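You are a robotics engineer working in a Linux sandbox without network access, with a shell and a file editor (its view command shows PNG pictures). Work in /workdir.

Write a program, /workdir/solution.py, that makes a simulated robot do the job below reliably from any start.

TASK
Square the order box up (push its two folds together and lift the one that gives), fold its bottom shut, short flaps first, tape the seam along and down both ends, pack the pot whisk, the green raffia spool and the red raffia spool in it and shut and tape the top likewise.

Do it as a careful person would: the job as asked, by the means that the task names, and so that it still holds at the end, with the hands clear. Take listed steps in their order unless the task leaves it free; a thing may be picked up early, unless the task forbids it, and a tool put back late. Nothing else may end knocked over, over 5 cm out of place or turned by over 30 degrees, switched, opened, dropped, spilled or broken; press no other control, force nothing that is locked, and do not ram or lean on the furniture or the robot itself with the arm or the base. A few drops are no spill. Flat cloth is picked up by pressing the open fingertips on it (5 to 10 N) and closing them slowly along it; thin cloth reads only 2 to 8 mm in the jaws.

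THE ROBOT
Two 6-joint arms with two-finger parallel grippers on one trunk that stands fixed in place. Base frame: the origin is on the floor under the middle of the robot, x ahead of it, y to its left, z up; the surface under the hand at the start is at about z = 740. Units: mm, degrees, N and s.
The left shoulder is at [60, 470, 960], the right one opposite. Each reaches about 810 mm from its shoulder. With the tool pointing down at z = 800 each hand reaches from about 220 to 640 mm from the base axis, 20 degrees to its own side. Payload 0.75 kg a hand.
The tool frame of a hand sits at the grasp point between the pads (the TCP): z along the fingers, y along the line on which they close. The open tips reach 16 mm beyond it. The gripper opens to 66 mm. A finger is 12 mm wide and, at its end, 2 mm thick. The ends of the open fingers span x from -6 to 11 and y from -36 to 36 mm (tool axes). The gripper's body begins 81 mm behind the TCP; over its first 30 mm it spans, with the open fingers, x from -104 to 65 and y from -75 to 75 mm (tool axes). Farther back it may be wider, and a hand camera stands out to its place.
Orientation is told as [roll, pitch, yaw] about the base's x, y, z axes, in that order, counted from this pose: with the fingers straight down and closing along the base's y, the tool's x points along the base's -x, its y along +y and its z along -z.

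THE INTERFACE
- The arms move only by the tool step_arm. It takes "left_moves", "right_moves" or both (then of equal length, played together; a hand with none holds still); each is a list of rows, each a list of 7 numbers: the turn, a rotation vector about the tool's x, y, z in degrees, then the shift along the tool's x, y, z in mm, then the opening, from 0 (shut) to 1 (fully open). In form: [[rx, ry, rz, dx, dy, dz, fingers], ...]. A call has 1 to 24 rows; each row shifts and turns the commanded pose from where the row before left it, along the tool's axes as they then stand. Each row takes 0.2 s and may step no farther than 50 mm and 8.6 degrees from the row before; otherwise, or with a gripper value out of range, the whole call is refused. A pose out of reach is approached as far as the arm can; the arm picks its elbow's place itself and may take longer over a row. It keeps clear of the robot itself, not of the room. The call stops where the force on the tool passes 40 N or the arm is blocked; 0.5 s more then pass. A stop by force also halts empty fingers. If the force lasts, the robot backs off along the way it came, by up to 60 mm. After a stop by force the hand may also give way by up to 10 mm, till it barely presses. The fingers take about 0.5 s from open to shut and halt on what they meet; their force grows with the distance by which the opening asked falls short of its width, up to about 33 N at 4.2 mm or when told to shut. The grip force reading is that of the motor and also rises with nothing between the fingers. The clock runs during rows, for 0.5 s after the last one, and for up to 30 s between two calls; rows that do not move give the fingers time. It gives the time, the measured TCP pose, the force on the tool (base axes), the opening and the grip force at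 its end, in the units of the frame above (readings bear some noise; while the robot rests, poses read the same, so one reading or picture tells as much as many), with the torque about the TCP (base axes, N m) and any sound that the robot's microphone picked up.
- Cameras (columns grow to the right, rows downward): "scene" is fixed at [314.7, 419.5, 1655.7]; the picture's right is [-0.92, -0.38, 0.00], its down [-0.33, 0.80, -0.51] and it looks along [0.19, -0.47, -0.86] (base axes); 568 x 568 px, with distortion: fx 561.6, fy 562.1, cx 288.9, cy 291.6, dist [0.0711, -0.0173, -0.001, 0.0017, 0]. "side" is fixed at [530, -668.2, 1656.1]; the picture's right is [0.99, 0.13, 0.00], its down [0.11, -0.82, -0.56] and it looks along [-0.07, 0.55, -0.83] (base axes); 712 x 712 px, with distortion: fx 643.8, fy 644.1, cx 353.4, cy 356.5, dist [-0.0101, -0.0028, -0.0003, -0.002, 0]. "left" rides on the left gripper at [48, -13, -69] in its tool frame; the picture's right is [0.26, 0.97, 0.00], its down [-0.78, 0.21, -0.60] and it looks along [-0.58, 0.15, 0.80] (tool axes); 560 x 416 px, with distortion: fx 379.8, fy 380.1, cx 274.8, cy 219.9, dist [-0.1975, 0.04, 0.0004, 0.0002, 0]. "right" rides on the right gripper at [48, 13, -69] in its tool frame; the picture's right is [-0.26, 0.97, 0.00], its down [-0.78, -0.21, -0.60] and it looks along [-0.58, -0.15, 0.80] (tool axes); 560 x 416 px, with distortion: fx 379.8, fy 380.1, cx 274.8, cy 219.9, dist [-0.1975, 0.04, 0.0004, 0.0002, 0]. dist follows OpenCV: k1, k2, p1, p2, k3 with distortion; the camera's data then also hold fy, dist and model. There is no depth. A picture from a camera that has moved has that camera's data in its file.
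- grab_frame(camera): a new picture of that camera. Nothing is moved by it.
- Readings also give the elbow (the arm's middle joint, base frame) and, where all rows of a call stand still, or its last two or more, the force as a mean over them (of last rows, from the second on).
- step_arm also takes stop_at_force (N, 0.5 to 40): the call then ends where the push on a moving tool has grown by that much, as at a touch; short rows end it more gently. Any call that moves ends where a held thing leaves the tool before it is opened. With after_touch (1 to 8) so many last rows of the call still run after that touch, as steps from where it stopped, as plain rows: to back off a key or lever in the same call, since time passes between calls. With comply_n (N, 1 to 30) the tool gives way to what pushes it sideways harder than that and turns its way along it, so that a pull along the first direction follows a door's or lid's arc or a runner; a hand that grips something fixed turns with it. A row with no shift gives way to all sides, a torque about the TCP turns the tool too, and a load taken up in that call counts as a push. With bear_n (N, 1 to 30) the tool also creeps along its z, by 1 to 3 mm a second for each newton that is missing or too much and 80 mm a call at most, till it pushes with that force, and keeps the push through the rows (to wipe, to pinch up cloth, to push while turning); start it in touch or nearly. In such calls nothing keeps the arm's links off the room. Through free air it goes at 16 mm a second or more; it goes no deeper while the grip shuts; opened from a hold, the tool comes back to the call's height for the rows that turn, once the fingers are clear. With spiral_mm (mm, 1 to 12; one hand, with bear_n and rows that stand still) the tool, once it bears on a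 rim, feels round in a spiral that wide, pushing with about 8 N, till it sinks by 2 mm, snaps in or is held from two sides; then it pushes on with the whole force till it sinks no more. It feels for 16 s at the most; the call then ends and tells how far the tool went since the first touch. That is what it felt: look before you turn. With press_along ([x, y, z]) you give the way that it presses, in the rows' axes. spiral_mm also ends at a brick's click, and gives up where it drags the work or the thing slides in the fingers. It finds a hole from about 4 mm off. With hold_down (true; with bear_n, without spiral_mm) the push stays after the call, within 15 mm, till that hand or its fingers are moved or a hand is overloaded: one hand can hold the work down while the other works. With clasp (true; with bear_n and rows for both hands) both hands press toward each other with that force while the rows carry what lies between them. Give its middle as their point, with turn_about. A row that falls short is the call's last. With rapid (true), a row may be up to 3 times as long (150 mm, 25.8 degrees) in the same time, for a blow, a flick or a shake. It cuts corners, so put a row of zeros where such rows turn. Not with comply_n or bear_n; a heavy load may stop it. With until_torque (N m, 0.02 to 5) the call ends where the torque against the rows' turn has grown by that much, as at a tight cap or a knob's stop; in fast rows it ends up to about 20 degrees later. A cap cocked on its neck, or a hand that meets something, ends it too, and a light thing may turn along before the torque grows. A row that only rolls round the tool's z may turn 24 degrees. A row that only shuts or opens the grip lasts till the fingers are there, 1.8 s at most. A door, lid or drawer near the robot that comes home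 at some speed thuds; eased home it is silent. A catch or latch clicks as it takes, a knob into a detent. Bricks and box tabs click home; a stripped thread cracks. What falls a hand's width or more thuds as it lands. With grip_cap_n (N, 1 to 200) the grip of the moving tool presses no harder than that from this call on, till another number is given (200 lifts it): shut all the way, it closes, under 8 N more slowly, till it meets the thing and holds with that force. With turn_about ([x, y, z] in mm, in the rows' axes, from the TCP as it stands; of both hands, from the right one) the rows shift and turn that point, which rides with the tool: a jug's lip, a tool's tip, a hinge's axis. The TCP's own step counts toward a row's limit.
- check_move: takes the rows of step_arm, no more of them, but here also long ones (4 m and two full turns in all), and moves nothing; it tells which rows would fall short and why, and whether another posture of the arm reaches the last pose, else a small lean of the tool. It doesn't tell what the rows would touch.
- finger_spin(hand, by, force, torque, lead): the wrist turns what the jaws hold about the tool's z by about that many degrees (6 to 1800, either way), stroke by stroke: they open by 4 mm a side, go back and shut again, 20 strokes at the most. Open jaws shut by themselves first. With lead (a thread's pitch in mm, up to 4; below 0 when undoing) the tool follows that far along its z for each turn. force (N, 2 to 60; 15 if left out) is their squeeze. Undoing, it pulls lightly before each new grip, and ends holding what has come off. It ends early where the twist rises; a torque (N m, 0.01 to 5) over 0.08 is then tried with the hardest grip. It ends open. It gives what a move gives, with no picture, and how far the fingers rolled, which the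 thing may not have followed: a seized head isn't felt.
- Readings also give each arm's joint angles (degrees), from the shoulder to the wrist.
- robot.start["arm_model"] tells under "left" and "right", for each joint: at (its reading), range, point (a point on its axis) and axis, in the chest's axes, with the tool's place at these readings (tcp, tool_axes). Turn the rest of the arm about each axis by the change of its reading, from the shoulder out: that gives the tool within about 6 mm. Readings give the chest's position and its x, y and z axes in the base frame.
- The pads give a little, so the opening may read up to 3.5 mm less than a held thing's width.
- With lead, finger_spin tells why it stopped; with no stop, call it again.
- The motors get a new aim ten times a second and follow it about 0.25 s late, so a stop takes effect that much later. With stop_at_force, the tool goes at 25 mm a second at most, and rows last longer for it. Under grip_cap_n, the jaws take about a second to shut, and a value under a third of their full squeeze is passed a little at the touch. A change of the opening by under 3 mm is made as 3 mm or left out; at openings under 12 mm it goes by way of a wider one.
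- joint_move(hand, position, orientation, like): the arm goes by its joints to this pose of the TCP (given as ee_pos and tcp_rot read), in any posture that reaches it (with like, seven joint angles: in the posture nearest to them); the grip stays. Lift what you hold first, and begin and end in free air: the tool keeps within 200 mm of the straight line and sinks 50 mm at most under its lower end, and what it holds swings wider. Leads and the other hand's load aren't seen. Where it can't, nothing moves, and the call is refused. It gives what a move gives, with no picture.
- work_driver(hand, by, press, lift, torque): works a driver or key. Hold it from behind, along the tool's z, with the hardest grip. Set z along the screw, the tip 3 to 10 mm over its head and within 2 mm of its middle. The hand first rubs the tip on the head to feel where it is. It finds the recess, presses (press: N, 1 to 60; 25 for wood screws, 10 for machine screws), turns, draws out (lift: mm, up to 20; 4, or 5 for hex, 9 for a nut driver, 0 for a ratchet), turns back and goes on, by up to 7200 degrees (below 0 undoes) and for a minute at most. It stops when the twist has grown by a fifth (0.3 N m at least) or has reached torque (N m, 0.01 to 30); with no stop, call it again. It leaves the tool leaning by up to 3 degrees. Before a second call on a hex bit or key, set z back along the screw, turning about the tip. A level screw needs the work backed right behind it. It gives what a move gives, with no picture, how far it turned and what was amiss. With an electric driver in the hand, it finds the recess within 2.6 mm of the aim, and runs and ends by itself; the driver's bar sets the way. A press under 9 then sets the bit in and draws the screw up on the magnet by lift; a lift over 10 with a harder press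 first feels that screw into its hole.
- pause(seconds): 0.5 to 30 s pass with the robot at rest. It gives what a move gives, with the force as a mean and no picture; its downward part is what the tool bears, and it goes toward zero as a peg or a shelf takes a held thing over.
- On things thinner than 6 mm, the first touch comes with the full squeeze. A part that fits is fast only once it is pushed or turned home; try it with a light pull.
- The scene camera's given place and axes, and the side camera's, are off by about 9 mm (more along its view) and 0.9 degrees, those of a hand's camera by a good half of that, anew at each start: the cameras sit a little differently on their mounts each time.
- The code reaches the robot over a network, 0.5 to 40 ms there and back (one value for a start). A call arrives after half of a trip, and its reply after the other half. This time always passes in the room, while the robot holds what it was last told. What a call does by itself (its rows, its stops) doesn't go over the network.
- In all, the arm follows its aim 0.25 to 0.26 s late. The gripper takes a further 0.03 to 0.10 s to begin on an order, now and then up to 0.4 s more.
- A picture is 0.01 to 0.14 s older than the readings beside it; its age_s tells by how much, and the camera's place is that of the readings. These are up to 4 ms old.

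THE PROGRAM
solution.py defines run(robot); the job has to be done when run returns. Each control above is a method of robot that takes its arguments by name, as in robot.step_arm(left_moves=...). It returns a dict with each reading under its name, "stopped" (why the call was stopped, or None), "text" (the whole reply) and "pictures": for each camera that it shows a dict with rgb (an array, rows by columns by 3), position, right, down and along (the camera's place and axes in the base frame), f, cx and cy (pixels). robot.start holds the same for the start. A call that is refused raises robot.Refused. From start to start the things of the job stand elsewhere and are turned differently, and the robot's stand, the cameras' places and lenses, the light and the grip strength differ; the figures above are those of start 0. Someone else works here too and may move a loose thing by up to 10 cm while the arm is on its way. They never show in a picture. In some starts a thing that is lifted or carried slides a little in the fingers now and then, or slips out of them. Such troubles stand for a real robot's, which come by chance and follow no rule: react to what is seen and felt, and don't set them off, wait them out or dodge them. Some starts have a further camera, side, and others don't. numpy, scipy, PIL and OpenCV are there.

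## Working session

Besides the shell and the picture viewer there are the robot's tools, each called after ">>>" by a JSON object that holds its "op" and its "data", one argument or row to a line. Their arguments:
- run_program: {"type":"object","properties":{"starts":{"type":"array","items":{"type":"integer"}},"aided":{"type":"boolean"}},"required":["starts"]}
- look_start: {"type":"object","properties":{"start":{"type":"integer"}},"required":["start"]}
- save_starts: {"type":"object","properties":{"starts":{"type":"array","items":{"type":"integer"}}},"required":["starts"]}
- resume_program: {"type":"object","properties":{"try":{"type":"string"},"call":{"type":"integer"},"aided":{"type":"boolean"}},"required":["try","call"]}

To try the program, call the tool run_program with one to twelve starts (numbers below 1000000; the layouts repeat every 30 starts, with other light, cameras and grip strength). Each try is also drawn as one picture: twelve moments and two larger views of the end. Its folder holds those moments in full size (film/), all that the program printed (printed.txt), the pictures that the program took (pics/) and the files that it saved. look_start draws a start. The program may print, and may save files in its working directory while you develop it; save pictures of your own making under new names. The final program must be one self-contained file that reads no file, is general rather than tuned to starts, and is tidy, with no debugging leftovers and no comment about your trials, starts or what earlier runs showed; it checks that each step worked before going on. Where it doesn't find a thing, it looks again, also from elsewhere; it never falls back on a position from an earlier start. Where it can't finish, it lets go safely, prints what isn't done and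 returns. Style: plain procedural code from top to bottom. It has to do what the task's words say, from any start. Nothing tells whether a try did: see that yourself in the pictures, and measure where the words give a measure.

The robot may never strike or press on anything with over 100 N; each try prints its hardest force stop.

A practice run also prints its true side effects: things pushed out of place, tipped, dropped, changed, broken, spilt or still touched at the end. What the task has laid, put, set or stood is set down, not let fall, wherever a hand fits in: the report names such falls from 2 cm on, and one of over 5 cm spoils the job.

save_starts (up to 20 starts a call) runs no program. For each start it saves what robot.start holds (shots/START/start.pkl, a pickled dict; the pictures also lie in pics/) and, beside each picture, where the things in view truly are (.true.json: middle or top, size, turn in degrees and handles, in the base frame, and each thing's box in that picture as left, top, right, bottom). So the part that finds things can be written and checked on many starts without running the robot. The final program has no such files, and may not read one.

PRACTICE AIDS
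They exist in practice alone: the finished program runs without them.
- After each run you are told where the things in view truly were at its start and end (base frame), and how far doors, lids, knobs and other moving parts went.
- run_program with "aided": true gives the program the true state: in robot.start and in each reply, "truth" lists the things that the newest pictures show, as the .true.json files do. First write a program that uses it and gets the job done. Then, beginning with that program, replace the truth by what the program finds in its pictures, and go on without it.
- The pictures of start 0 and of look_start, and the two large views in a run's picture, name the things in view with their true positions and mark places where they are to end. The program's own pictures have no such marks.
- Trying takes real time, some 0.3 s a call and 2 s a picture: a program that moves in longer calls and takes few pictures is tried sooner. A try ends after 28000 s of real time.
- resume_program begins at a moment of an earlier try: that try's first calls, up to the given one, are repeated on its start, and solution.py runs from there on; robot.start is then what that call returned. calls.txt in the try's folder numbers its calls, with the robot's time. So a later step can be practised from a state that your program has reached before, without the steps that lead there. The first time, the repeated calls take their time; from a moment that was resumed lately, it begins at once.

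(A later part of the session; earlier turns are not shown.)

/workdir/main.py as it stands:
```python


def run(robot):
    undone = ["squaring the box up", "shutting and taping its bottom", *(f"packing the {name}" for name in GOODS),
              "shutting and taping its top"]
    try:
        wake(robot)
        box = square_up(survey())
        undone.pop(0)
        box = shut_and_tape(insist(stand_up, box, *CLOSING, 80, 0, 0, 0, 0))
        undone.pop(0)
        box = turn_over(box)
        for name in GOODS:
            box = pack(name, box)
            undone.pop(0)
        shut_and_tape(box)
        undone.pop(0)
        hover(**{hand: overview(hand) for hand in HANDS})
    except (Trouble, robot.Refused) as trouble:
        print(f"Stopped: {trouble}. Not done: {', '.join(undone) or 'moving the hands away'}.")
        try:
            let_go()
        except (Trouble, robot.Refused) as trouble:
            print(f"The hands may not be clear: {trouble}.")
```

```bash
cd /workdir && ls && wc -l core.py see.py steps.py main.py dev.py
```

```text
F
L
M
S
V
Y
Z
__pycache__
c1.py
c10.py
c11.py
c12.py
c13.py
c14.py
c15.py
c16.py
c17.py
c18.py
c19.py
c2.py
c20.py
c21.py
c22.py
c23.py
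c24.py
c25.py
c26.py
c3.py
c4.py
c5.py
c6.py
c7.py
c8.py
c9.py
cal.pkl
calY.pkl
caldata.pkl
core.py
dat.py
dev.py
e1.py
e2.py
fake.py
lib0.py
lib1.py
lib2.py
main.py
mk
o1.txt
off.py
old
pics
runs
s_flaps.py
s_long.py
s_short.py
see.py
shapes.py
sheet.py
shots
solution.py
start0
steps.py
t1.py
t2.py
t3.py
t4.py
t5.py
t6.py
t7.py
truths.py
v
  336 core.py
  355 see.py
  665 steps.py
   24 main.py
  148 dev.py
 1528 total
```

```bash
cd /workdir && cat core.py
```

```text
"""Squares up the order box, shuts and tapes its bottom, packs it, and shuts and tapes its top.

Units are mm, degrees and N. Places are in the robot's base frame.
"""
import re

import cv2
import numpy as np
from scipy import ndimage
from scipy.optimize import least_squares
from scipy.spatial.transform import Rotation

HANDS = ("left", "right")
X, Y, Z = np.eye(3)
ZERO = np.zeros(3)
TABLE, ALOFT = 740.0, 1065.0

# The arms: six joints each, from the shoulder to the wrist.
SHOULDER = {"left": np.array([60.0, 470, 960]), "right": np.array([60.0, -470, 960])}
MIRROR = {"left": -1, "right": 1}
LOWEST = np.array([-173, -102, 4, -173, -103, -173])
HIGHEST = np.array([173, 69, 176, 173, 124, 173])
STIFFNESS = np.array([1.2, 5.5, 5.0, 1.2, 1.7, 1.2])  # N m per degree
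FASTEST = np.array([9, 7, 7, 14, 12, 14])  # degrees a row
WRIST, REACH = 199.7, 588
TIP = np.array([4, 0, 15.5])
DOWN = np.diag([-1.0, 1, -1])

arm = {}    # per hand: the pose last commanded and what it was meant to achieve
state = {}  # the robot, its latest reply and what is known of the things
# How far each camera is shifted and turned on its mount, and how far each joint lies from its reading.
errors = {"left": np.zeros(12), "right": np.zeros(12), "scene": np.zeros(6)}


class Trouble(Exception):
    """A step could not be done."""


# ---------------------------------------------------------------- geometry

def vec(*parts):
    return np.array(parts, float)


def unit(v):
    return np.asarray(v, float) / np.linalg.norm(v)


def sin(degrees):
    return np.sin(np.radians(degrees))


def cos(degrees):
    return np.cos(np.radians(degrees))


def wrap(degrees, period=360):
    return (degrees + period / 2) % period - period / 2


def heading(degrees):
    return vec(cos(degrees), sin(degrees), 0)


def bearing(v):
    return np.degrees(np.arctan2(v[1], v[0]))


def spin(v):
    """The rotation matrix of a rotation vector."""
    return cv2.Rodrigues(np.radians(v))[0]


def rotvec(R):
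    return Rotation.from_matrix(R).as_rotvec(degrees=True)


def axes(z, x):
    """Axes with this z, and with x as near to the given one as can be."""
    z = unit(z)
    x = unit(x - z * (x @ z))
    return np.column_stack([x, np.cross(z, x), z])


def leaning(toward, degrees, x=None):
    """A tool that points down with its wrist leaning that way; its camera is on the side x."""
    return axes(-Z * cos(degrees) - toward * sin(degrees), toward if x is None else x)


def forward(hand, q):
    """The tool's place and axes at these joint angles."""
    side = MIRROR[hand]
    R = spin(Z * side * q[0]) @ spin(Y * q[1])
    p = SHOULDER[hand] + R @ vec(60, 0, 300)
    R = R @ spin(Y * q[2])
    p = p + R[:, 2] * 300
    R = R @ spin(Z * side * q[3]) @ spin(Y * q[4]) @ spin(Z * side * q[5])
    return p + R[:, 2] * WRIST, R


def stretch(hand, p, R):
    """The distance from the shoulder to the wrist; the arm is straight at 606."""
    return np.linalg.norm(p - R[:, 2] * WRIST - SHOULDER[hand])


def eased(hand, point, R, at):
    """The pose with the tool's point `at` at `point`, leaning toward the shoulder if the reach needs that."""
    wrist, shoulder = -R @ (at + Z * WRIST), SHOULDER[hand] - point
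    near, far = np.linalg.norm(wrist), np.linalg.norm(shoulder)
    if far > near + REACH:
        raise Trouble(f"{np.round(point)} is out of the {hand} hand's reach")
    if np.linalg.norm(wrist - shoulder) > REACH:
        angle = np.arccos(wrist @ shoulder / (near * far)) - np.arccos((near ** 2 + far ** 2 - REACH ** 2) / (2 * near * far))
        R = spin(unit(np.cross(wrist, shoulder)) * np.degrees(angle)) @ R
    return point - R @ at, R


def inverse(hand, p, R, near=None):
    """The joint angles for a pose, in the posture nearest to the given one or else with the wrist bent down."""
    w = p - R[:, 2] * WRIST - SHOULDER[hand]
    far, upper, side = np.linalg.norm(w), np.hypot(60, 300), MIRROR[hand]
    far = min(far, 604)
    slope = np.degrees(np.arctan2(np.hypot(w[0], w[1]), w[2]))
    lift = slope - np.degrees(np.arccos((upper ** 2 + far ** 2 - 9e4) / (2 * upper * far))) - 11.31
    fore = slope + np.degrees(np.arccos((9e4 + far ** 2 - upper ** 2) / (600 * far)))
    M = (spin(Z * bearing(w)) @ spin(Y * fore)).T @ R
    roll, twist = bearing(M[:, 2]), bearing((-M[2, 0], M[2, 1]))
    bend = np.degrees(np.arccos(np.clip(M[2, 2], -1, 1)))
    both = [vec(side * bearing(w), lift, fore - lift, side * wrap(roll + flip), bend * cos(flip),
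                side * wrap(twist + flip)) for flip in (0, 180)]
    if near is None:
        return both[int(abs(both[0][3]) > 140)]
    return min(both, key=lambda q: np.abs(q - near)[3:].sum())


def jacobian(hand, q):
    p, R = forward(hand, q)
    moved = [forward(hand, q + step) for step in np.eye(6) * 0.01]
    return np.array([np.r_[(p2 - p) / 1000, np.radians(rotvec(R2 @ R.T))] for p2, R2 in moved]).T / np.radians(0.01)


# ---------------------------------------------------------------- moving soft arms

def call(control, **arguments):
    reply = getattr(state["robot"], control)(**arguments)
    if "time_s" in reply:
        state["reply"] = reply
    state["heard"] += [line[6:].strip() for line in reply["text"].splitlines() if line.startswith("heard:")]
    return reply


def reading(hand):
    """The tool's place and axes, and the joint angles, as the motors tell them."""
    reply = state["reply"]
    p, R = vec(*reply[hand + "_ee_pos"]), Rotation.from_euler("xyz", reply[hand + "_tcp_rot"], True).as_matrix() @ DOWN
    return p, R, inverse(hand, p, R, np.delete(reply[hand + "_joint angles"], 2))


def joints(hand):
    return reading(hand)[2] + errors[hand][6:]


def pose(hand):
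    return forward(hand, joints(hand))


def fingertip(hand, at=TIP):
    p, R = pose(hand)
    return p + R @ at


def gap(hand):
    return state["reply"][hand + "_grip_width"]


def aim(point, R, push=ZERO, at=TIP, grip=None, loads=()):
    """A waypoint: the tool's point `at` is at `point` and pushes with `push`, while it also bears `loads`."""
    wrench = sum(np.r_[force, np.cross(R @ where / 1000, force)] for force, where in ((push, at), *loads))
    return {"point": point, "R": R, "at": at, "wrench": wrench, "grip": grip}


def aimed(hand, shift=ZERO, grip=None):
    """A waypoint, without any push, where the hand is now meant to be or that far from there."""
    p, R = forward(hand, arm[hand]["q"])
    return aim(p + R @ TIP + shift, R, grip=grip)


def above(way, height=ALOFT):
    """The waypoint without its push, and raised to that height."""
    return {**way, "point": vec(*way["point"][:2], max(height, way["point"][2])), "wrench": np.zeros(6)}


def forget(hand):
    """Takes the measured pose for the commanded one, as the robot does after a stop."""
    arm[hand].update(sent=reading(hand)[:2], q=joints(hand), wrench=np.zeros(6), slip=np.zeros(6))


def command(hand, q, wrench, slip):
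    """The pose to ask for, so that the joints reach q against their friction and a load."""
    p, R = forward(hand, q)
    out = np.hypot(*(p - R[:, 2] * WRIST - SHOULDER[hand])[:2]) / 1000
    lead = vec(0.08, 0.3 + 0.62 * out, 0.43, 0.18, 0.23, 0.16) * slip + vec(0, 0.35 - 1.3 * out, 0, 0, 0, 0)
    return forward(hand, q - errors[hand][6:] + lead + arm[hand]["trim"] + jacobian(hand, q).T @ wrench / STIFFNESS)


def leg(hand, start, ahead, count):
    """That many rows from one state of an arm straight to the first of the waypoints ahead."""
    goal = ahead[0]
    (p, R), at = forward(hand, start["q"]), goal["at"]
    p_end, R_end = eased(hand, goal["point"], goal["R"], at)
    swing, turn = inverse(hand, p_end, R_end) - start["q"], rotvec(R.T @ R_end)
    rows = [start]
    for part in np.arange(1, count + 1) / count:
        last, rough = rows[-1], start["q"] + swing * part
        turned = forward(hand, rough)[1] if np.abs(swing[3:]).max() > 80 else R @ spin(turn * part)
        q = inverse(hand, *eased(hand, (p + R @ at) * (1 - part) + goal["point"] * part, turned, at), rough)
        q = np.clip(q, LOWEST + errors[hand][6:], HIGHEST + errors[hand][6:])
        wrench = start["wrench"] + (goal["wrench"] - start["wrench"]) * part
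        slip = np.clip(last["slip"] + (q - last["q"]) * 4, -1, 1)
        grip = last["grip"] if goal["grip"] is None else goal["grip"]
        rows.append({"q": q, "wrench": wrench, "slip": slip, "grip": grip, "ahead": ahead,
                     "sent": command(hand, q, wrench, slip)})
    return rows[1:]


def steps(start, rows):
    """The rows as step_arm takes them."""
    out = []
    for before, row in zip([start] + rows, rows):
        (p, R), (p2, R2) = before["sent"], row["sent"]
        out.append([float(value) for value in (*rotvec(R.T @ R2), *(R.T @ (p2 - p)), row["grip"])])
    return out


def play(plan, **options):
    """Sends planned rows. Returns the row in which the robot stopped, if it did."""
    for first in range(0, len(next(iter(plan.values()))), 24):
        part = {hand: rows[first:first + 24] for hand, rows in plan.items()}
        reply = call("step_arm", **{hand + "_moves": steps(arm[hand], rows) for hand, rows in part.items()}, **options)
        stop = re.search(r"stopped in row (\d+)", reply["text"])
        done = min(max(int(stop[1]), 1), 24) if stop else 24
        for hand, rows in part.items():
            arm[hand].update(rows[:done][-1])
        if reply["stopped"]:
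            for hand in HANDS:
                forget(hand)
            if "left the tool" in reply["text"]:
                raise Trouble("a held thing has slipped out of the fingers")
            return {hand: rows[:done][-1] for hand, rows in part.items()}
    return None


def route(ways, step, turn):
    """The rows that take the hands through their waypoints together."""
    plan = {hand: [arm[hand]] for hand in ways}
    for index in range(max(map(len, ways.values()))):
        count = 2
        for _ in range(8):
            legs = {hand: leg(hand, plan[hand][-1], way[min(index, len(way) - 1):], count) for hand, way in ways.items()}
            rows = np.array([steps(plan[hand][-1], legs[hand]) for hand in ways])
            turns, shifts = np.linalg.norm(rows[..., :3], axis=2), np.linalg.norm(rows[..., 3:6], axis=2)
            bends = np.abs(np.diff([[row["q"] for row in plan[hand][-1:] + legs[hand]] for hand in ways], axis=1))
            excess = max(turns.max() / 8.4, shifts.max() / 48, turns[:, -1].max() / turn, shifts[:, -1].max() / step,
                         (bends.max(axis=(0, 1)) / FASTEST).max())
            if excess <= 1:
                break
            count = min(int(count * excess) + 1, 120)
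        else:
            raise Trouble("no smooth way for the arm")
        for hand in ways:
            plan[hand] += legs[hand]
    return {hand: rows[1:] for hand, rows in plan.items()}


def move(step=30, turn=7, **ways):
    """Takes one hand or both through their waypoints, `step` mm and `turn` degrees a row at most.

    A stop relaxes both arms, so both then go on to their waypoints, more slowly."""
    ways = {hand: way if isinstance(way, list) else [way] for hand, way in ways.items()}
    for pace in (1, 0.5, 0.3):
        stopped = play(route(ways, step * pace, turn * pace))
        if not stopped:
            return
        ways = {hand: stopped.get(hand, arm[hand])["ahead"] for hand in HANDS}
    raise Trouble("an arm is blocked")


def both(pairs, **options):
    move(left=[pair[0] for pair in pairs], right=[pair[1] for pair in pairs], **options)


def rise(*hands):
    """Lifts the hands straight up, clear of everything."""
    move(**{hand: above(aimed(hand)) for hand in hands})


def hover(height=ALOFT, **ways):
    """Takes hands up and over to above their waypoints."""
    move(**{hand: [above(aimed(hand), height), above(way, height)] for hand, way in ways.items()})


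def fingers(grip_cap_n=None, **openings):
    """Sets the opening of one hand or both, in mm, and waits for the fingers."""
    play({hand: [{**arm[hand], "grip": min(width / 66, 1.0)}] for hand, width in openings.items()},
         **({"grip_cap_n": grip_cap_n} if grip_cap_n else {}))


def settle(*hands):
    """In free air, trims the command till the hands are read where they are meant to be."""
    for _ in range(3):
        plan = {}
        for hand in hands:
            own = arm[hand]
            miss = own["q"] - joints(hand)
            if np.linalg.norm(forward(hand, own["q"])[0] - pose(hand)[0]) > 2 and np.abs(miss).max() < 4:
                own["trim"] = np.clip(own["trim"] + np.clip(miss, -1.2, 1.2), -2.5, 2.5)
                slip = np.clip(own["slip"] + miss * 4, -1, 1)
                plan[hand] = [{"slip": slip, "grip": own["grip"], "sent": command(hand, own["q"], own["wrench"], slip)}]
        if not plan:
            return
        play(plan)


def wake(robot):
    """Gives each arm a known command, a little above where it stands."""
    state.update(robot=robot, reply=robot.start, heard=[], table={}, places={}, home=None, worked=False, taped=False, turned=False)
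    for hand in HANDS:
        p, R, _ = reading(hand)
        p = p + Z * 25
        call("joint_move", hand=hand, position=p.tolist(), like=state["reply"][hand + "_joint angles"],
             orientation=Rotation.from_matrix(R @ DOWN).as_euler("xyz", True).tolist())
        arm[hand] = {"grip": 1.0, "trim": np.zeros(6)}
        forget(hand)
        arm[hand].update(sent=(p, R), ahead=[aimed(hand)])
```

```bash
cd /workdir && sed -n 1,420p steps.py
```

```text
# ---------------------------------------------------------------- taking and setting down loose things

def footprint(name, place):
    """Points along the middle of a good, which is about 25 mm wide on each side of them."""
    length = 100 if name == "pot whisk" else 0
    return place[:2] + np.outer(np.linspace(-length, length, 9), heading(place[-1])[:2])


def room(name, points):
    """How far these points are from the middles of the other goods on the table."""
    others = [footprint(other, state["places"][other]) for other in GOODS if other != name and other in state["places"]]
    return min([np.linalg.norm(points[:, None] - other, axis=2).min() for other in others], default=1e3)


def grasp(name, place, high=0):
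    """A waypoint for the open hand on a thing at this place, or that far above."""
    point, back = vec(*place[:2], TABLE + high), bearing(SHOULDER["left"][:2] - place[:2])
    if name == "tape gun":
        return raised_handle(place, 0, high)
    if len(place) == 3:
        return aim(point + Z * 17, leaning(Y, 9, heading(back + wrap(place[2] - back, 180))))

    def crowding(twist):
        return abs(twist) / 10 - min(room(name, place + np.outer((-45, 45), heading(back + twist + 90)[:2])), 50)
    return aim(point + Z * 34, leaning(heading(back + min(range(-90, 91, 15), key=crowding)), 10))


def reach_for(name):
    """Puts the open fingers round a thing. Looks again on the way, as it may have been moved."""
    hand, places = handler(name), state["places"]
    for _ in range(4):
        if name not in places and seek(name):
            break
        way = grasp(name, places[name], 125)
        peer = {**way, "point": way["point"] + way["R"][:, 0] * (50 if len(places[name]) == 2 else 110 if name in GOODS else 150), "grip": 1}
        hover(**{hand: peer})
        for stage in range(2):
            move(**{hand: grasp(name, places[name], 55) if stage else peer})
            score, place = best([look(hand)], THINGS[name][0], [places[name]], (4, 4, 2) if stage else (12, 12, 6))
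            if score < 0.4:
                del places[name]
                break
            if not stage:
                places[name] = place
        else:
            settle(hand)
            move(**{hand: grasp(name, places[name])}, step=14)
            return
    raise Trouble(f"the {name} is not to be found")


def holding(hand):
    return arm[hand]["grip"] == 0 and gap(hand) > 12


def pick(name, grip_cap_n=200):
    """Grips a thing. Returns the place where it lies."""
    hand = handler(name)
    reach_for(name)
    place = state["places"].pop(name)
    fingers(grip_cap_n, **{hand: 0})
    if not holding(hand):
        raise Trouble(f"the fingers have missed the {name}")
    arm[hand]["picked"] = aimed(hand)
    return place


def let_go():
    """Sets down what the hands hold, and lifts them clear."""
    for hand in HANDS:
        if 1 < gap(hand) <= 12:
            fingers(**{hand: 66})
    move(**{hand: above(aimed(hand), 1200 if hand == "right" and holding(hand) else ALOFT) for hand in HANDS})
    if holding("right"):
        return_gun()
    if holding("left"):
        hover(left=arm["left"]["picked"])
        move(left=arm["left"]["picked"], step=12)
        fingers(left=66)
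    rise(*HANDS)


def tried(action, *arguments):
    """Does an action, or lets go if that goes wrong. Tells which."""
    try:
        action(*arguments)
        return True
    except Trouble as trouble:
        print(f"{action.__name__}: {trouble}")
        let_go()
        return False


def carry(name, goal):
    """Moves a good to another place on the table, no higher than it has to."""
    start, held = pick(name), aimed("left")
    swing = wrap(goal[2] - start[2], 180) if name == "pot whisk" else 0
    path = [footprint(name, np.r_[start[:2] + (goal[:2] - start[:2]) * part, start[-1] + swing * part])
            for part in np.linspace(0, 1, 12)]
    lift = Z * (16 if room(name, np.vstack(path)) > 62 else 72)
    end = aim(vec(*goal[:2], held["point"][2] + 2), spin(Z * swing) @ held["R"])
    move(left=[aimed("left", lift), {**end, "point": end["point"] + lift}], step=20)
    settle("left")
    move(left=end, step=10)
    fingers(left=66)
    move(left=aimed("left", Z * 70), step=15)


def clear_goods(limit):
    """Sets the goods aside beyond this y: the whisk in one row, and the spools in its way in the next."""
    places = state["places"]
    for _ in range(10):
        missing = seek(*GOODS)
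        if missing:
            raise Trouble(f"the {missing[0]} is not to be found")
        inside = {name: limit + 12 - footprint(name, places[name])[:, 1].min() for name in GOODS}
        spools = [name for name in GOODS[1:] if inside[name] > (-85 if inside["pot whisk"] > 0 else min(limit - 178, -13))]
        if spools:
            name = min(spools, key=inside.get)
            spots = [vec(x, limit + y) for x in range(335, 590, 10) for y in (118, 138)]
            spot = min(spots, key=lambda spot: np.linalg.norm(spot - places[name][:2]) / 20 - min(room(name, spot[None]), 90))
            tried(carry, name, spot)
        elif inside["pot whisk"] > 0:
            tried(carry, "pot whisk", vec(455, limit + 38, 0))
        else:
            return
    raise Trouble("the goods can't be set aside")


# ---------------------------------------------------------------- squaring the box up

FLAT = 7  # a box with a smaller corner angle counts as flat


def slide(box, goal):
    """Slides the flat box under the fingertips; under the right hand's alone while the left can't reach it."""
    near = np.linalg.norm(box[:2] - heading(box[2])[:2] * 185 - SHOULDER["left"][:2]) < 625
    spots = {"left": -185, "right": 110} if near else {"right": 0}

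    def press(place, high, force):
        points = {hand: vec(*place[:2], TABLE + 10 + high) + heading(place[2]) * along for hand, along in spots.items()}
        return {hand: aim(point, leaning(heading(bearing(SHOULDER[hand] - point)), 4), -Z * force, grip=0)
                for hand, point in points.items()}
    goal = goal if near else np.r_[goal[:2], box[2]]
    hover(**press(box, 0, 0))
    move(**press(box, 25, 0))
    move(**press(box, 0, 7), step=8)
    move(**press(goal, 0, 7), step=12)
    move(**press(goal, 60, 0))


def make_room(box):
    """Brings the flat box where both hands reach its folds, with the goods and the tape gun out of their way."""
    if seek("tape gun"):
        raise Trouble("the tape gun is not to be found")
    gun = np.vstack([points for _, points in lying_gun(*state["places"]["tape gun"])])
    goal = vec(425, max(box[1], -180), -93, 0)
    while True:
        along, across, _ = ((gun - vec(*goal[:2], 0)) @ spin(Z * goal[2])).T
        if along[abs(across) < 70].min(initial=1e3) > 290 and along[abs(across) < 160].min(initial=1e3) > 250:
            break
        goal[1] += 5
    clear_goods(max(goal[1] + 290, 135))
    for attempt in range(4):
        box = find_box(box)
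        if np.all(np.abs(box - goal)[:3] < (13, 15, 3.5)) or attempt == 3:
            return box
        tried(slide, box[:3], goal[:3])
        box = goal


def push_folds(box, height, force):
    """Pushes the folds together on their hinge lines and, if the right one gives, lifts it well past square."""
    u, v, flat = heading(box[2]), heading(box[2] + 90), box[3] < FLAT
    left, right = (vec(*box[:2], TABLE) + side * u * (153 + 75 * cos(box[3])) - v * 10 for side in (-1, 1))
    brace, lifter, edge = leaning(-u, 17, -u), leaning(u, 15, -v), TIP - Y * 33
    right[2] += 0 if flat else 150 * sin(box[3])
    hover(left=aim(left, brace, grip=0), right=aim(right, lifter, at=edge, grip=1))
    move(left=aim(left + Z * 15, brace), right=aim(right + Z * 15, lifter, at=edge))
    settle(*HANDS)
    move(left=aim(left - Z * 4, brace, -Z * 2), right=aim(right - Z * 4, lifter, -Z * 5 * flat, at=edge), step=6)
    left[2], level = fingertip("left")[2], fingertip("right", edge)[2] + height
    for _ in range(10 * flat):
        miss = level - fingertip("right", edge)[2]
        if abs(miss) < 0.6:
            break
        right[2] += miss * 0.5
        move(right=aim(right, lifter, at=edge), step=6)
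    radius = (right - SHOULDER["right"]) * (X + Y)
    swing = spin(Z * np.degrees(30 / (np.cross(radius, Z) @ u)))  # the first joint alone turns, so the height stays
    right += swing @ radius - radius
    pushes = (0, 5, 13) if flat else (0, 2, 4)
    move(left=[aim(left, brace, u * push * 0.8 - Z * (2 + push / 3)) for push in pushes],
         right=[aim(right, swing @ lifter, -u * push, at=edge) for push in pushes], step=7)
    left, right = fingertip("left"), fingertip("right", edge)
    span, hinge = np.linalg.norm(right - left), right - (u * 150 + Z * 5 if flat else (u * cos(box[3]) + Z * sin(box[3])) * 150)

    wanting = np.clip(165 - room(None, left[None, :2]), 0, 85)

    def folds(angle, inward, down, share=0, out=0):
        """The left hand leans back from the rising wall, and first shifts as far from the goods as that needs."""
        tilt, shift = max(17, angle - 47), wanting * share
        return (aim(left + u * shift + Z * (tilt - 17) / 11, leaning(-u, tilt, -u), u * inward * 0.85 - Z * (2 if share else 6)),
                aim(hinge + u * (150 * cos(angle) + shift) + Z * (150 * sin(angle) + out), lifter, -u * inward - Z * down, at=edge))
    if flat:
        if span < 405:
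            return
        both([folds(8, 13, -1), folds(8, force, 0), folds(10, force, 0)], step=5)
        call("pause", seconds=1)
        both([folds(20, force - 3, 2), folds(34, 13, 2)], step=7)
        shortened = span - np.linalg.norm(fingertip("right", edge) - fingertip("left"))
        if shortened < 9:
            both([folds(4, 10, 0), folds(2, 0, 0)], step=10)
            move(left=aimed("left", Z * 10 - u * 12), right=aimed("right", u * 12))
        if not 9 <= shortened < 45:
            return
    stages = ((36, 12, 2, 0.02), (46, 11, 2, 0.3), (57, 10, 3, 0.65), (68, 9, 4, 0.9), (80, 7, 7, 1), (93, 5, 10, 1))
    both([folds(*stage) for stage in stages if stage[0] > box[3]], step=8)
    move(left=[aimed("left", Z * 8 - u * 15), aimed("left", Z * 170 - u * 50)])
    move(right=[folds(*stage, 1)[1] for stage in ((103, 2, 10), (115, 1, 8), (130, 0, 7), (137, 0, 7))], step=8)
    call("pause", seconds=6)
    move(right=[folds(angle, 0, 0, 1, out)[1] for angle, out in ((125, 8), (105, 14), (90, 25), (90, 70))], step=12)


def square_up(box):
    """The fold gives only to a push near its hinge line, so each new try is at another height."""
    for height, force in ((8.5, 18), (7.2, 22), (9.8, 22), (8.2, 24), (6, 24), (9, 24), (11, 24)):
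        box = make_room(box) if box[3] < FLAT else box
        tried(push_folds, box, height, force)
        box = find_box(*[(*(box[:2] + heading(box[2])[:2] * (75 * (cos(corner) - cos(box[3])) + shift)), box[2], corner)
                         for corner in (90, 65, 40, 18, 2) for shift in (35, 70, 0)])
        if box[3] > 82:
            return box
    raise Trouble("the folds do not give")


# ---------------------------------------------------------------- standing the box and shutting its upper end

CLOSING, TIPPING, PACKING = vec(385, -150, -48.5), vec(400, -140, -88), vec(378, -65, -88)  # the box's x, y and yaw
SLACK = vec(18, 18, 7, 5.5, 22, 22, 22, 22)


def insist(action, box, *wanted):
    """Does an action on the box till it is seen to have changed as wanted."""
    wanted, alike = vec(*wanted), len(wanted) == len(box)
    changed = np.flatnonzero(wanted != box) if alike else np.arange(0)
    halfway = [np.where(np.arange(8) == flap, box, wanted) for flap in changed if flap > 3]
    for _ in range(4):
        done = tried(action, box) or not alike
        box = find_box(wanted, box, *halfway)
        if done and len(box) == len(wanted) and np.all(abs(box - wanted)[changed] < SLACK[changed]):
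            return box
    raise Trouble(f"{action.__name__} has not worked")


def opening(box):
    """The middle between the upper hinges of the standing box, and the ways along and across it."""
    return vec(*box[:2], TABLE + (125.5 if state["turned"] else 197)), heading(box[2]), heading(box[2] + 90)


def stand_up(box):
    """Takes the lying box by its upper near flap and stands it on its far end."""
    goal = PACKING if state["turned"] else CLOSING

    def hold(crease, u, lean, grip=None):
        return aim(crease + spin(u * lean) @ Z * 32, spin(u * lean) @ leaning(u, 0), Z * 1.5 * (grip is None), grip=grip)
    u, v = heading(box[2]), heading(box[2] + 90)
    middle, u_end, v_end = opening(goal)
    crease = vec(*box[:2], TABLE + 5 + 150 * sin(box[3])) - v * 61 + u * 75 * cos(box[3])
    top, end = vec(375, goal[1] - 25, middle[2] + 75), middle + v_end * 77
    start = hold(crease - Z * 14 - v * 70, u, 65, grip=1)
    hover(left=overview("left"), right=start)
    move(right=start)
    settle("right")
    move(right=[hold(crease - Z * 14, u, 65, grip=1), hold(crease, u, 65, grip=1)], step=12)
    fingers(right=0)
    if gap("right") < 1:
        raise Trouble("the fingers have missed the flap")
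    move(right=[hold(crease + (top - crease) * vec(0.3, 0.3, 0.6), u, 45), hold(top, unit(u + u_end), 22),
                hold(top, u_end, 3), hold(end + Z * 22, u_end, 3)], step=20)
    move(right=hold(end + Z * 2, u_end, 3), step=10)
    fingers(right=66)


def seat(box):
    """Pinches both short flaps of the standing box, trues its corners and sets it where it is to be shut."""
    def pinch(place, corner, high, grip=None):
        middle, u, _ = opening(place)
        across = heading(place[2] + corner)
        out = np.cross(across, Z)
        return [aim(middle + side * u * 139 + (Z * cos(14) + side * out * sin(14)) * 24 + Z * high,
                    leaning(side * out, 14, -across), grip=grip) for side in (-1, 1)]
    start = pinch(box, box[3], 0, 1)
    hover(left=start[0], right=start[1])
    both([pinch(box, box[3], 75)])
    settle(*HANDS)
    both([start], step=15)
    fingers(left=0, right=0)
    both([pinch(box, box[3], 4), pinch(CLOSING, 90 if state["turned"] else 100, 4), pinch(CLOSING, 91, 0)], step=10, turn=4)
    fingers(left=66, right=66)


def fold_shorts(box):
    """Folds both short flaps in at once, so far beyond level that they spring back no higher."""
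    middle, u, v = opening(box)

    def tips(inward, high, lean, push=ZERO[:2]):
        return [aim(middle + side * u * (137 - inward) + v * 10 + Z * (high - 4), spin(-u * 6) @ leaning(side * u, lean, -v),
                    -side * u * push[0] - Z * push[1], grip=0) for side in (-1, 1)]

    def arc(angle, radius, push, lean):
        way = vec(cos(angle), sin(angle))
        return tips(radius * way[1] - 3 * way[0], radius * way[0] + 3 * way[1], lean, push * way)
    start = tips(-40, 56, 20)
    hover(left=start[0], right=start[1])
    both([start], step=20)
    settle(*HANDS)
    both([arc(*stage) for stage in ((0, 56, 2, 18), (25, 56, 5, 16), (50, 56, 4, 16), (75, 54, 4, 16), (100, 50, 4, 14),
                                    (125, 46, 5, 10), (145, 43, 6, 5), (160, 42, 9, 0))], step=10)
    call("pause", seconds=5)
    both([tips(40, -20, 10), tips(40, 30, 15), tips(0, 100, 25)], step=15)


def fold_longs(box):
    """Folds the near long flap in, then the far one. The left hand's open fingers stay on them, one on each.

    The left hand first backs the far flap near its hinge; then the right hand's lower finger backs the near wall.
    The left arm is soft this way, so its push is set by how far it lags or leads."""
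    middle, u, v = opening(box)
    tools = leaning(heading(box[2] + 150), 33), leaning(unit(u * 0.4 - v), 46, -u)
    lever, push = (1, 4.5) if state["worked"] else (1.26, 7.5)  # creases that have been folded before are softer

    def tips(far, near, inward=0):
        return [aim(middle - u * (46 + 4 * side) + side * v * across + Z * high * lever, R, -side * v * inward - Z * down, TIP + Y * 33, 1)
                for side, R, (across, high, down) in zip((1, -1), tools, (far, near))]
    near, far = np.minimum(box[6:], (0, 20))
    start = tips((100 - 72 * sin(far), min(29, 40 + far / 4), 0), (103 - 72 * sin(near), 44 * cos(near), 0))
    hover(left=start[0], right=start[1])
    both([start], step=20)
    settle(*HANDS)
    state["worked"] = True
    back, hold = (79, 29, 0), (30, 3, 14)
    for far, near, share in ((back, (79, 45, 0), 0.6), (back, (69, 45, 1), 1), (back, (54, 42, 3), 1), (back, (35, 33, 6), 0.8),
                             (back, (30, 17, 10), 0.55), (back, hold, 0.25), ((88, 44, 0), hold, 0), ((74, 44, 1), hold, 1), ((56, 41, 4), hold, 1),
                             ((38, 30, 8), hold, 0.8), ((30, 15, 12), hold, 0.3), ((29, 3, 18), hold, 0)):
        ways = tips(far, near, push * share)
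        both([ways], step=8)
        misses = [fingertip(hand, way["at"]) - way["point"] for hand, way in zip(HANDS, ways)]
        push = np.clip(push + 0.1 * share * (misses[0] @ v + 4), 2, 10.5)
    away = tips(far, (85, 55, 0))[1]
    move(right=[away, above(away)])
    if np.linalg.norm(np.array(misses) * (0.5, 0.5, 1), axis=1).max() > 12:
        raise Trouble("the hands do not rest on level flaps")


def flaps_down(box):
    """True if the left hand, from where it holds the flaps, sees no card where the near one would stand up."""
    views = [look("left")]
    return match(views, standing_box(*box)) > match(views, standing_box(*box[:6], 35, 90)) + 0.13


# ---------------------------------------------------------------- taping

ROLLER, PINCH, GUN_MIDDLE = vec(142, -52, 0), vec(-57, -17, 0), vec(20, -8, 0)  # in the gun's axes
GRASP, SWING = vec(0, 0, -8), 50


def slant(place):
    """How far the hand leans back along the handle of a gun that lies far off."""
    return np.clip((np.linalg.norm(place[:2] - SHOULDER["right"][:2]) - 430) * 0.17, 0, 30)


def raised_handle(place, dip, high=0):
    """A waypoint for the hand on the gun's handle, with the gun tipped that far about its nose."""
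    a = heading(place[2])
    nose = vec(*place[:2], TABLE + high) + spin(Z * place[2]) @ vec(153, PINCH[1], 0)
    point = nose + spin(np.cross(Z, a) * dip) @ (a * (PINCH[0] - 153) + Z * 29)
    skew = wrap(180 + bearing(nose + a * (PINCH[0] - 153) - SHOULDER["right"]) - place[2])
    R = spin(Z * (skew - np.clip(skew, -166, 166))) @ leaning(-a, slant(place), a)
    return aim(point, R, Z * 2.5 * (dip > 0), GRASP)


def gun_at(point, u, pitch, push=ZERO):
    """A waypoint for the right hand with the gun's roller at this point and the gun upright along u."""
    swing, length = state["hold"]
    R = spin(Y * -swing) @ np.diag([1.0, -1, -1])
    roller, weight = (GRASP + R @ (part - PINCH + X * length) for part in (ROLLER, GUN_MIDDLE))
    upright = spin(Z * bearing(u)) @ spin(Y * (pitch - 2 * cos(pitch))) @ spin(X * 90)
    return aim(point, upright @ R.T, push, roller, loads=[(Z * 4.5, weight)])


def gun_way(place):
    """Waypoints for the gun from just above its place to the side of the box, the hand turning round on the way."""
    lifted = {**raised_handle(place, SWING - slant(place), 40), "wrench": aim(ZERO, DOWN, Z * 4.5, GRASP)["wrench"]}
    clear = {**lifted, "point": vec(420, -500, 1020)}
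    return [lifted, clear, {**clear, "R": DOWN}]


def take_gun():
    """Takes the tape gun by its handle. In a light grip it swings nose down, along the fingers."""
    place = pick("tape gun", grip_cap_n=17)
    state.update(hold=vec(0, 5), home=place if state["home"] is None else state["home"])
    move(right=[raised_handle(place, (SWING + 5 - slant(place)) * part) for part in (0.2, 0.45, 0.7, 1)], step=15)
    fingers(right=0, grip_cap_n=200)
    state["hold"][0] = SWING
    move(right=gun_way(place))


def return_gun():
    """Sets the gun's nose down where it lay, and lowers its handle in a light grip."""
    place = state["home"]
    dip = state["hold"][0] - slant(place)
    move(right=gun_way(place)[::-1])
    move(right=raised_handle(place, dip - 4), step=10)
    fingers(right=0, grip_cap_n=17)
    move(right=[raised_handle(place, dip * part) for part in (0.7, 0.4, 0.15, 0)], step=12)
    fingers(right=66, grip_cap_n=200)
    move(right=raised_handle(place, 0, 80), step=15)
```

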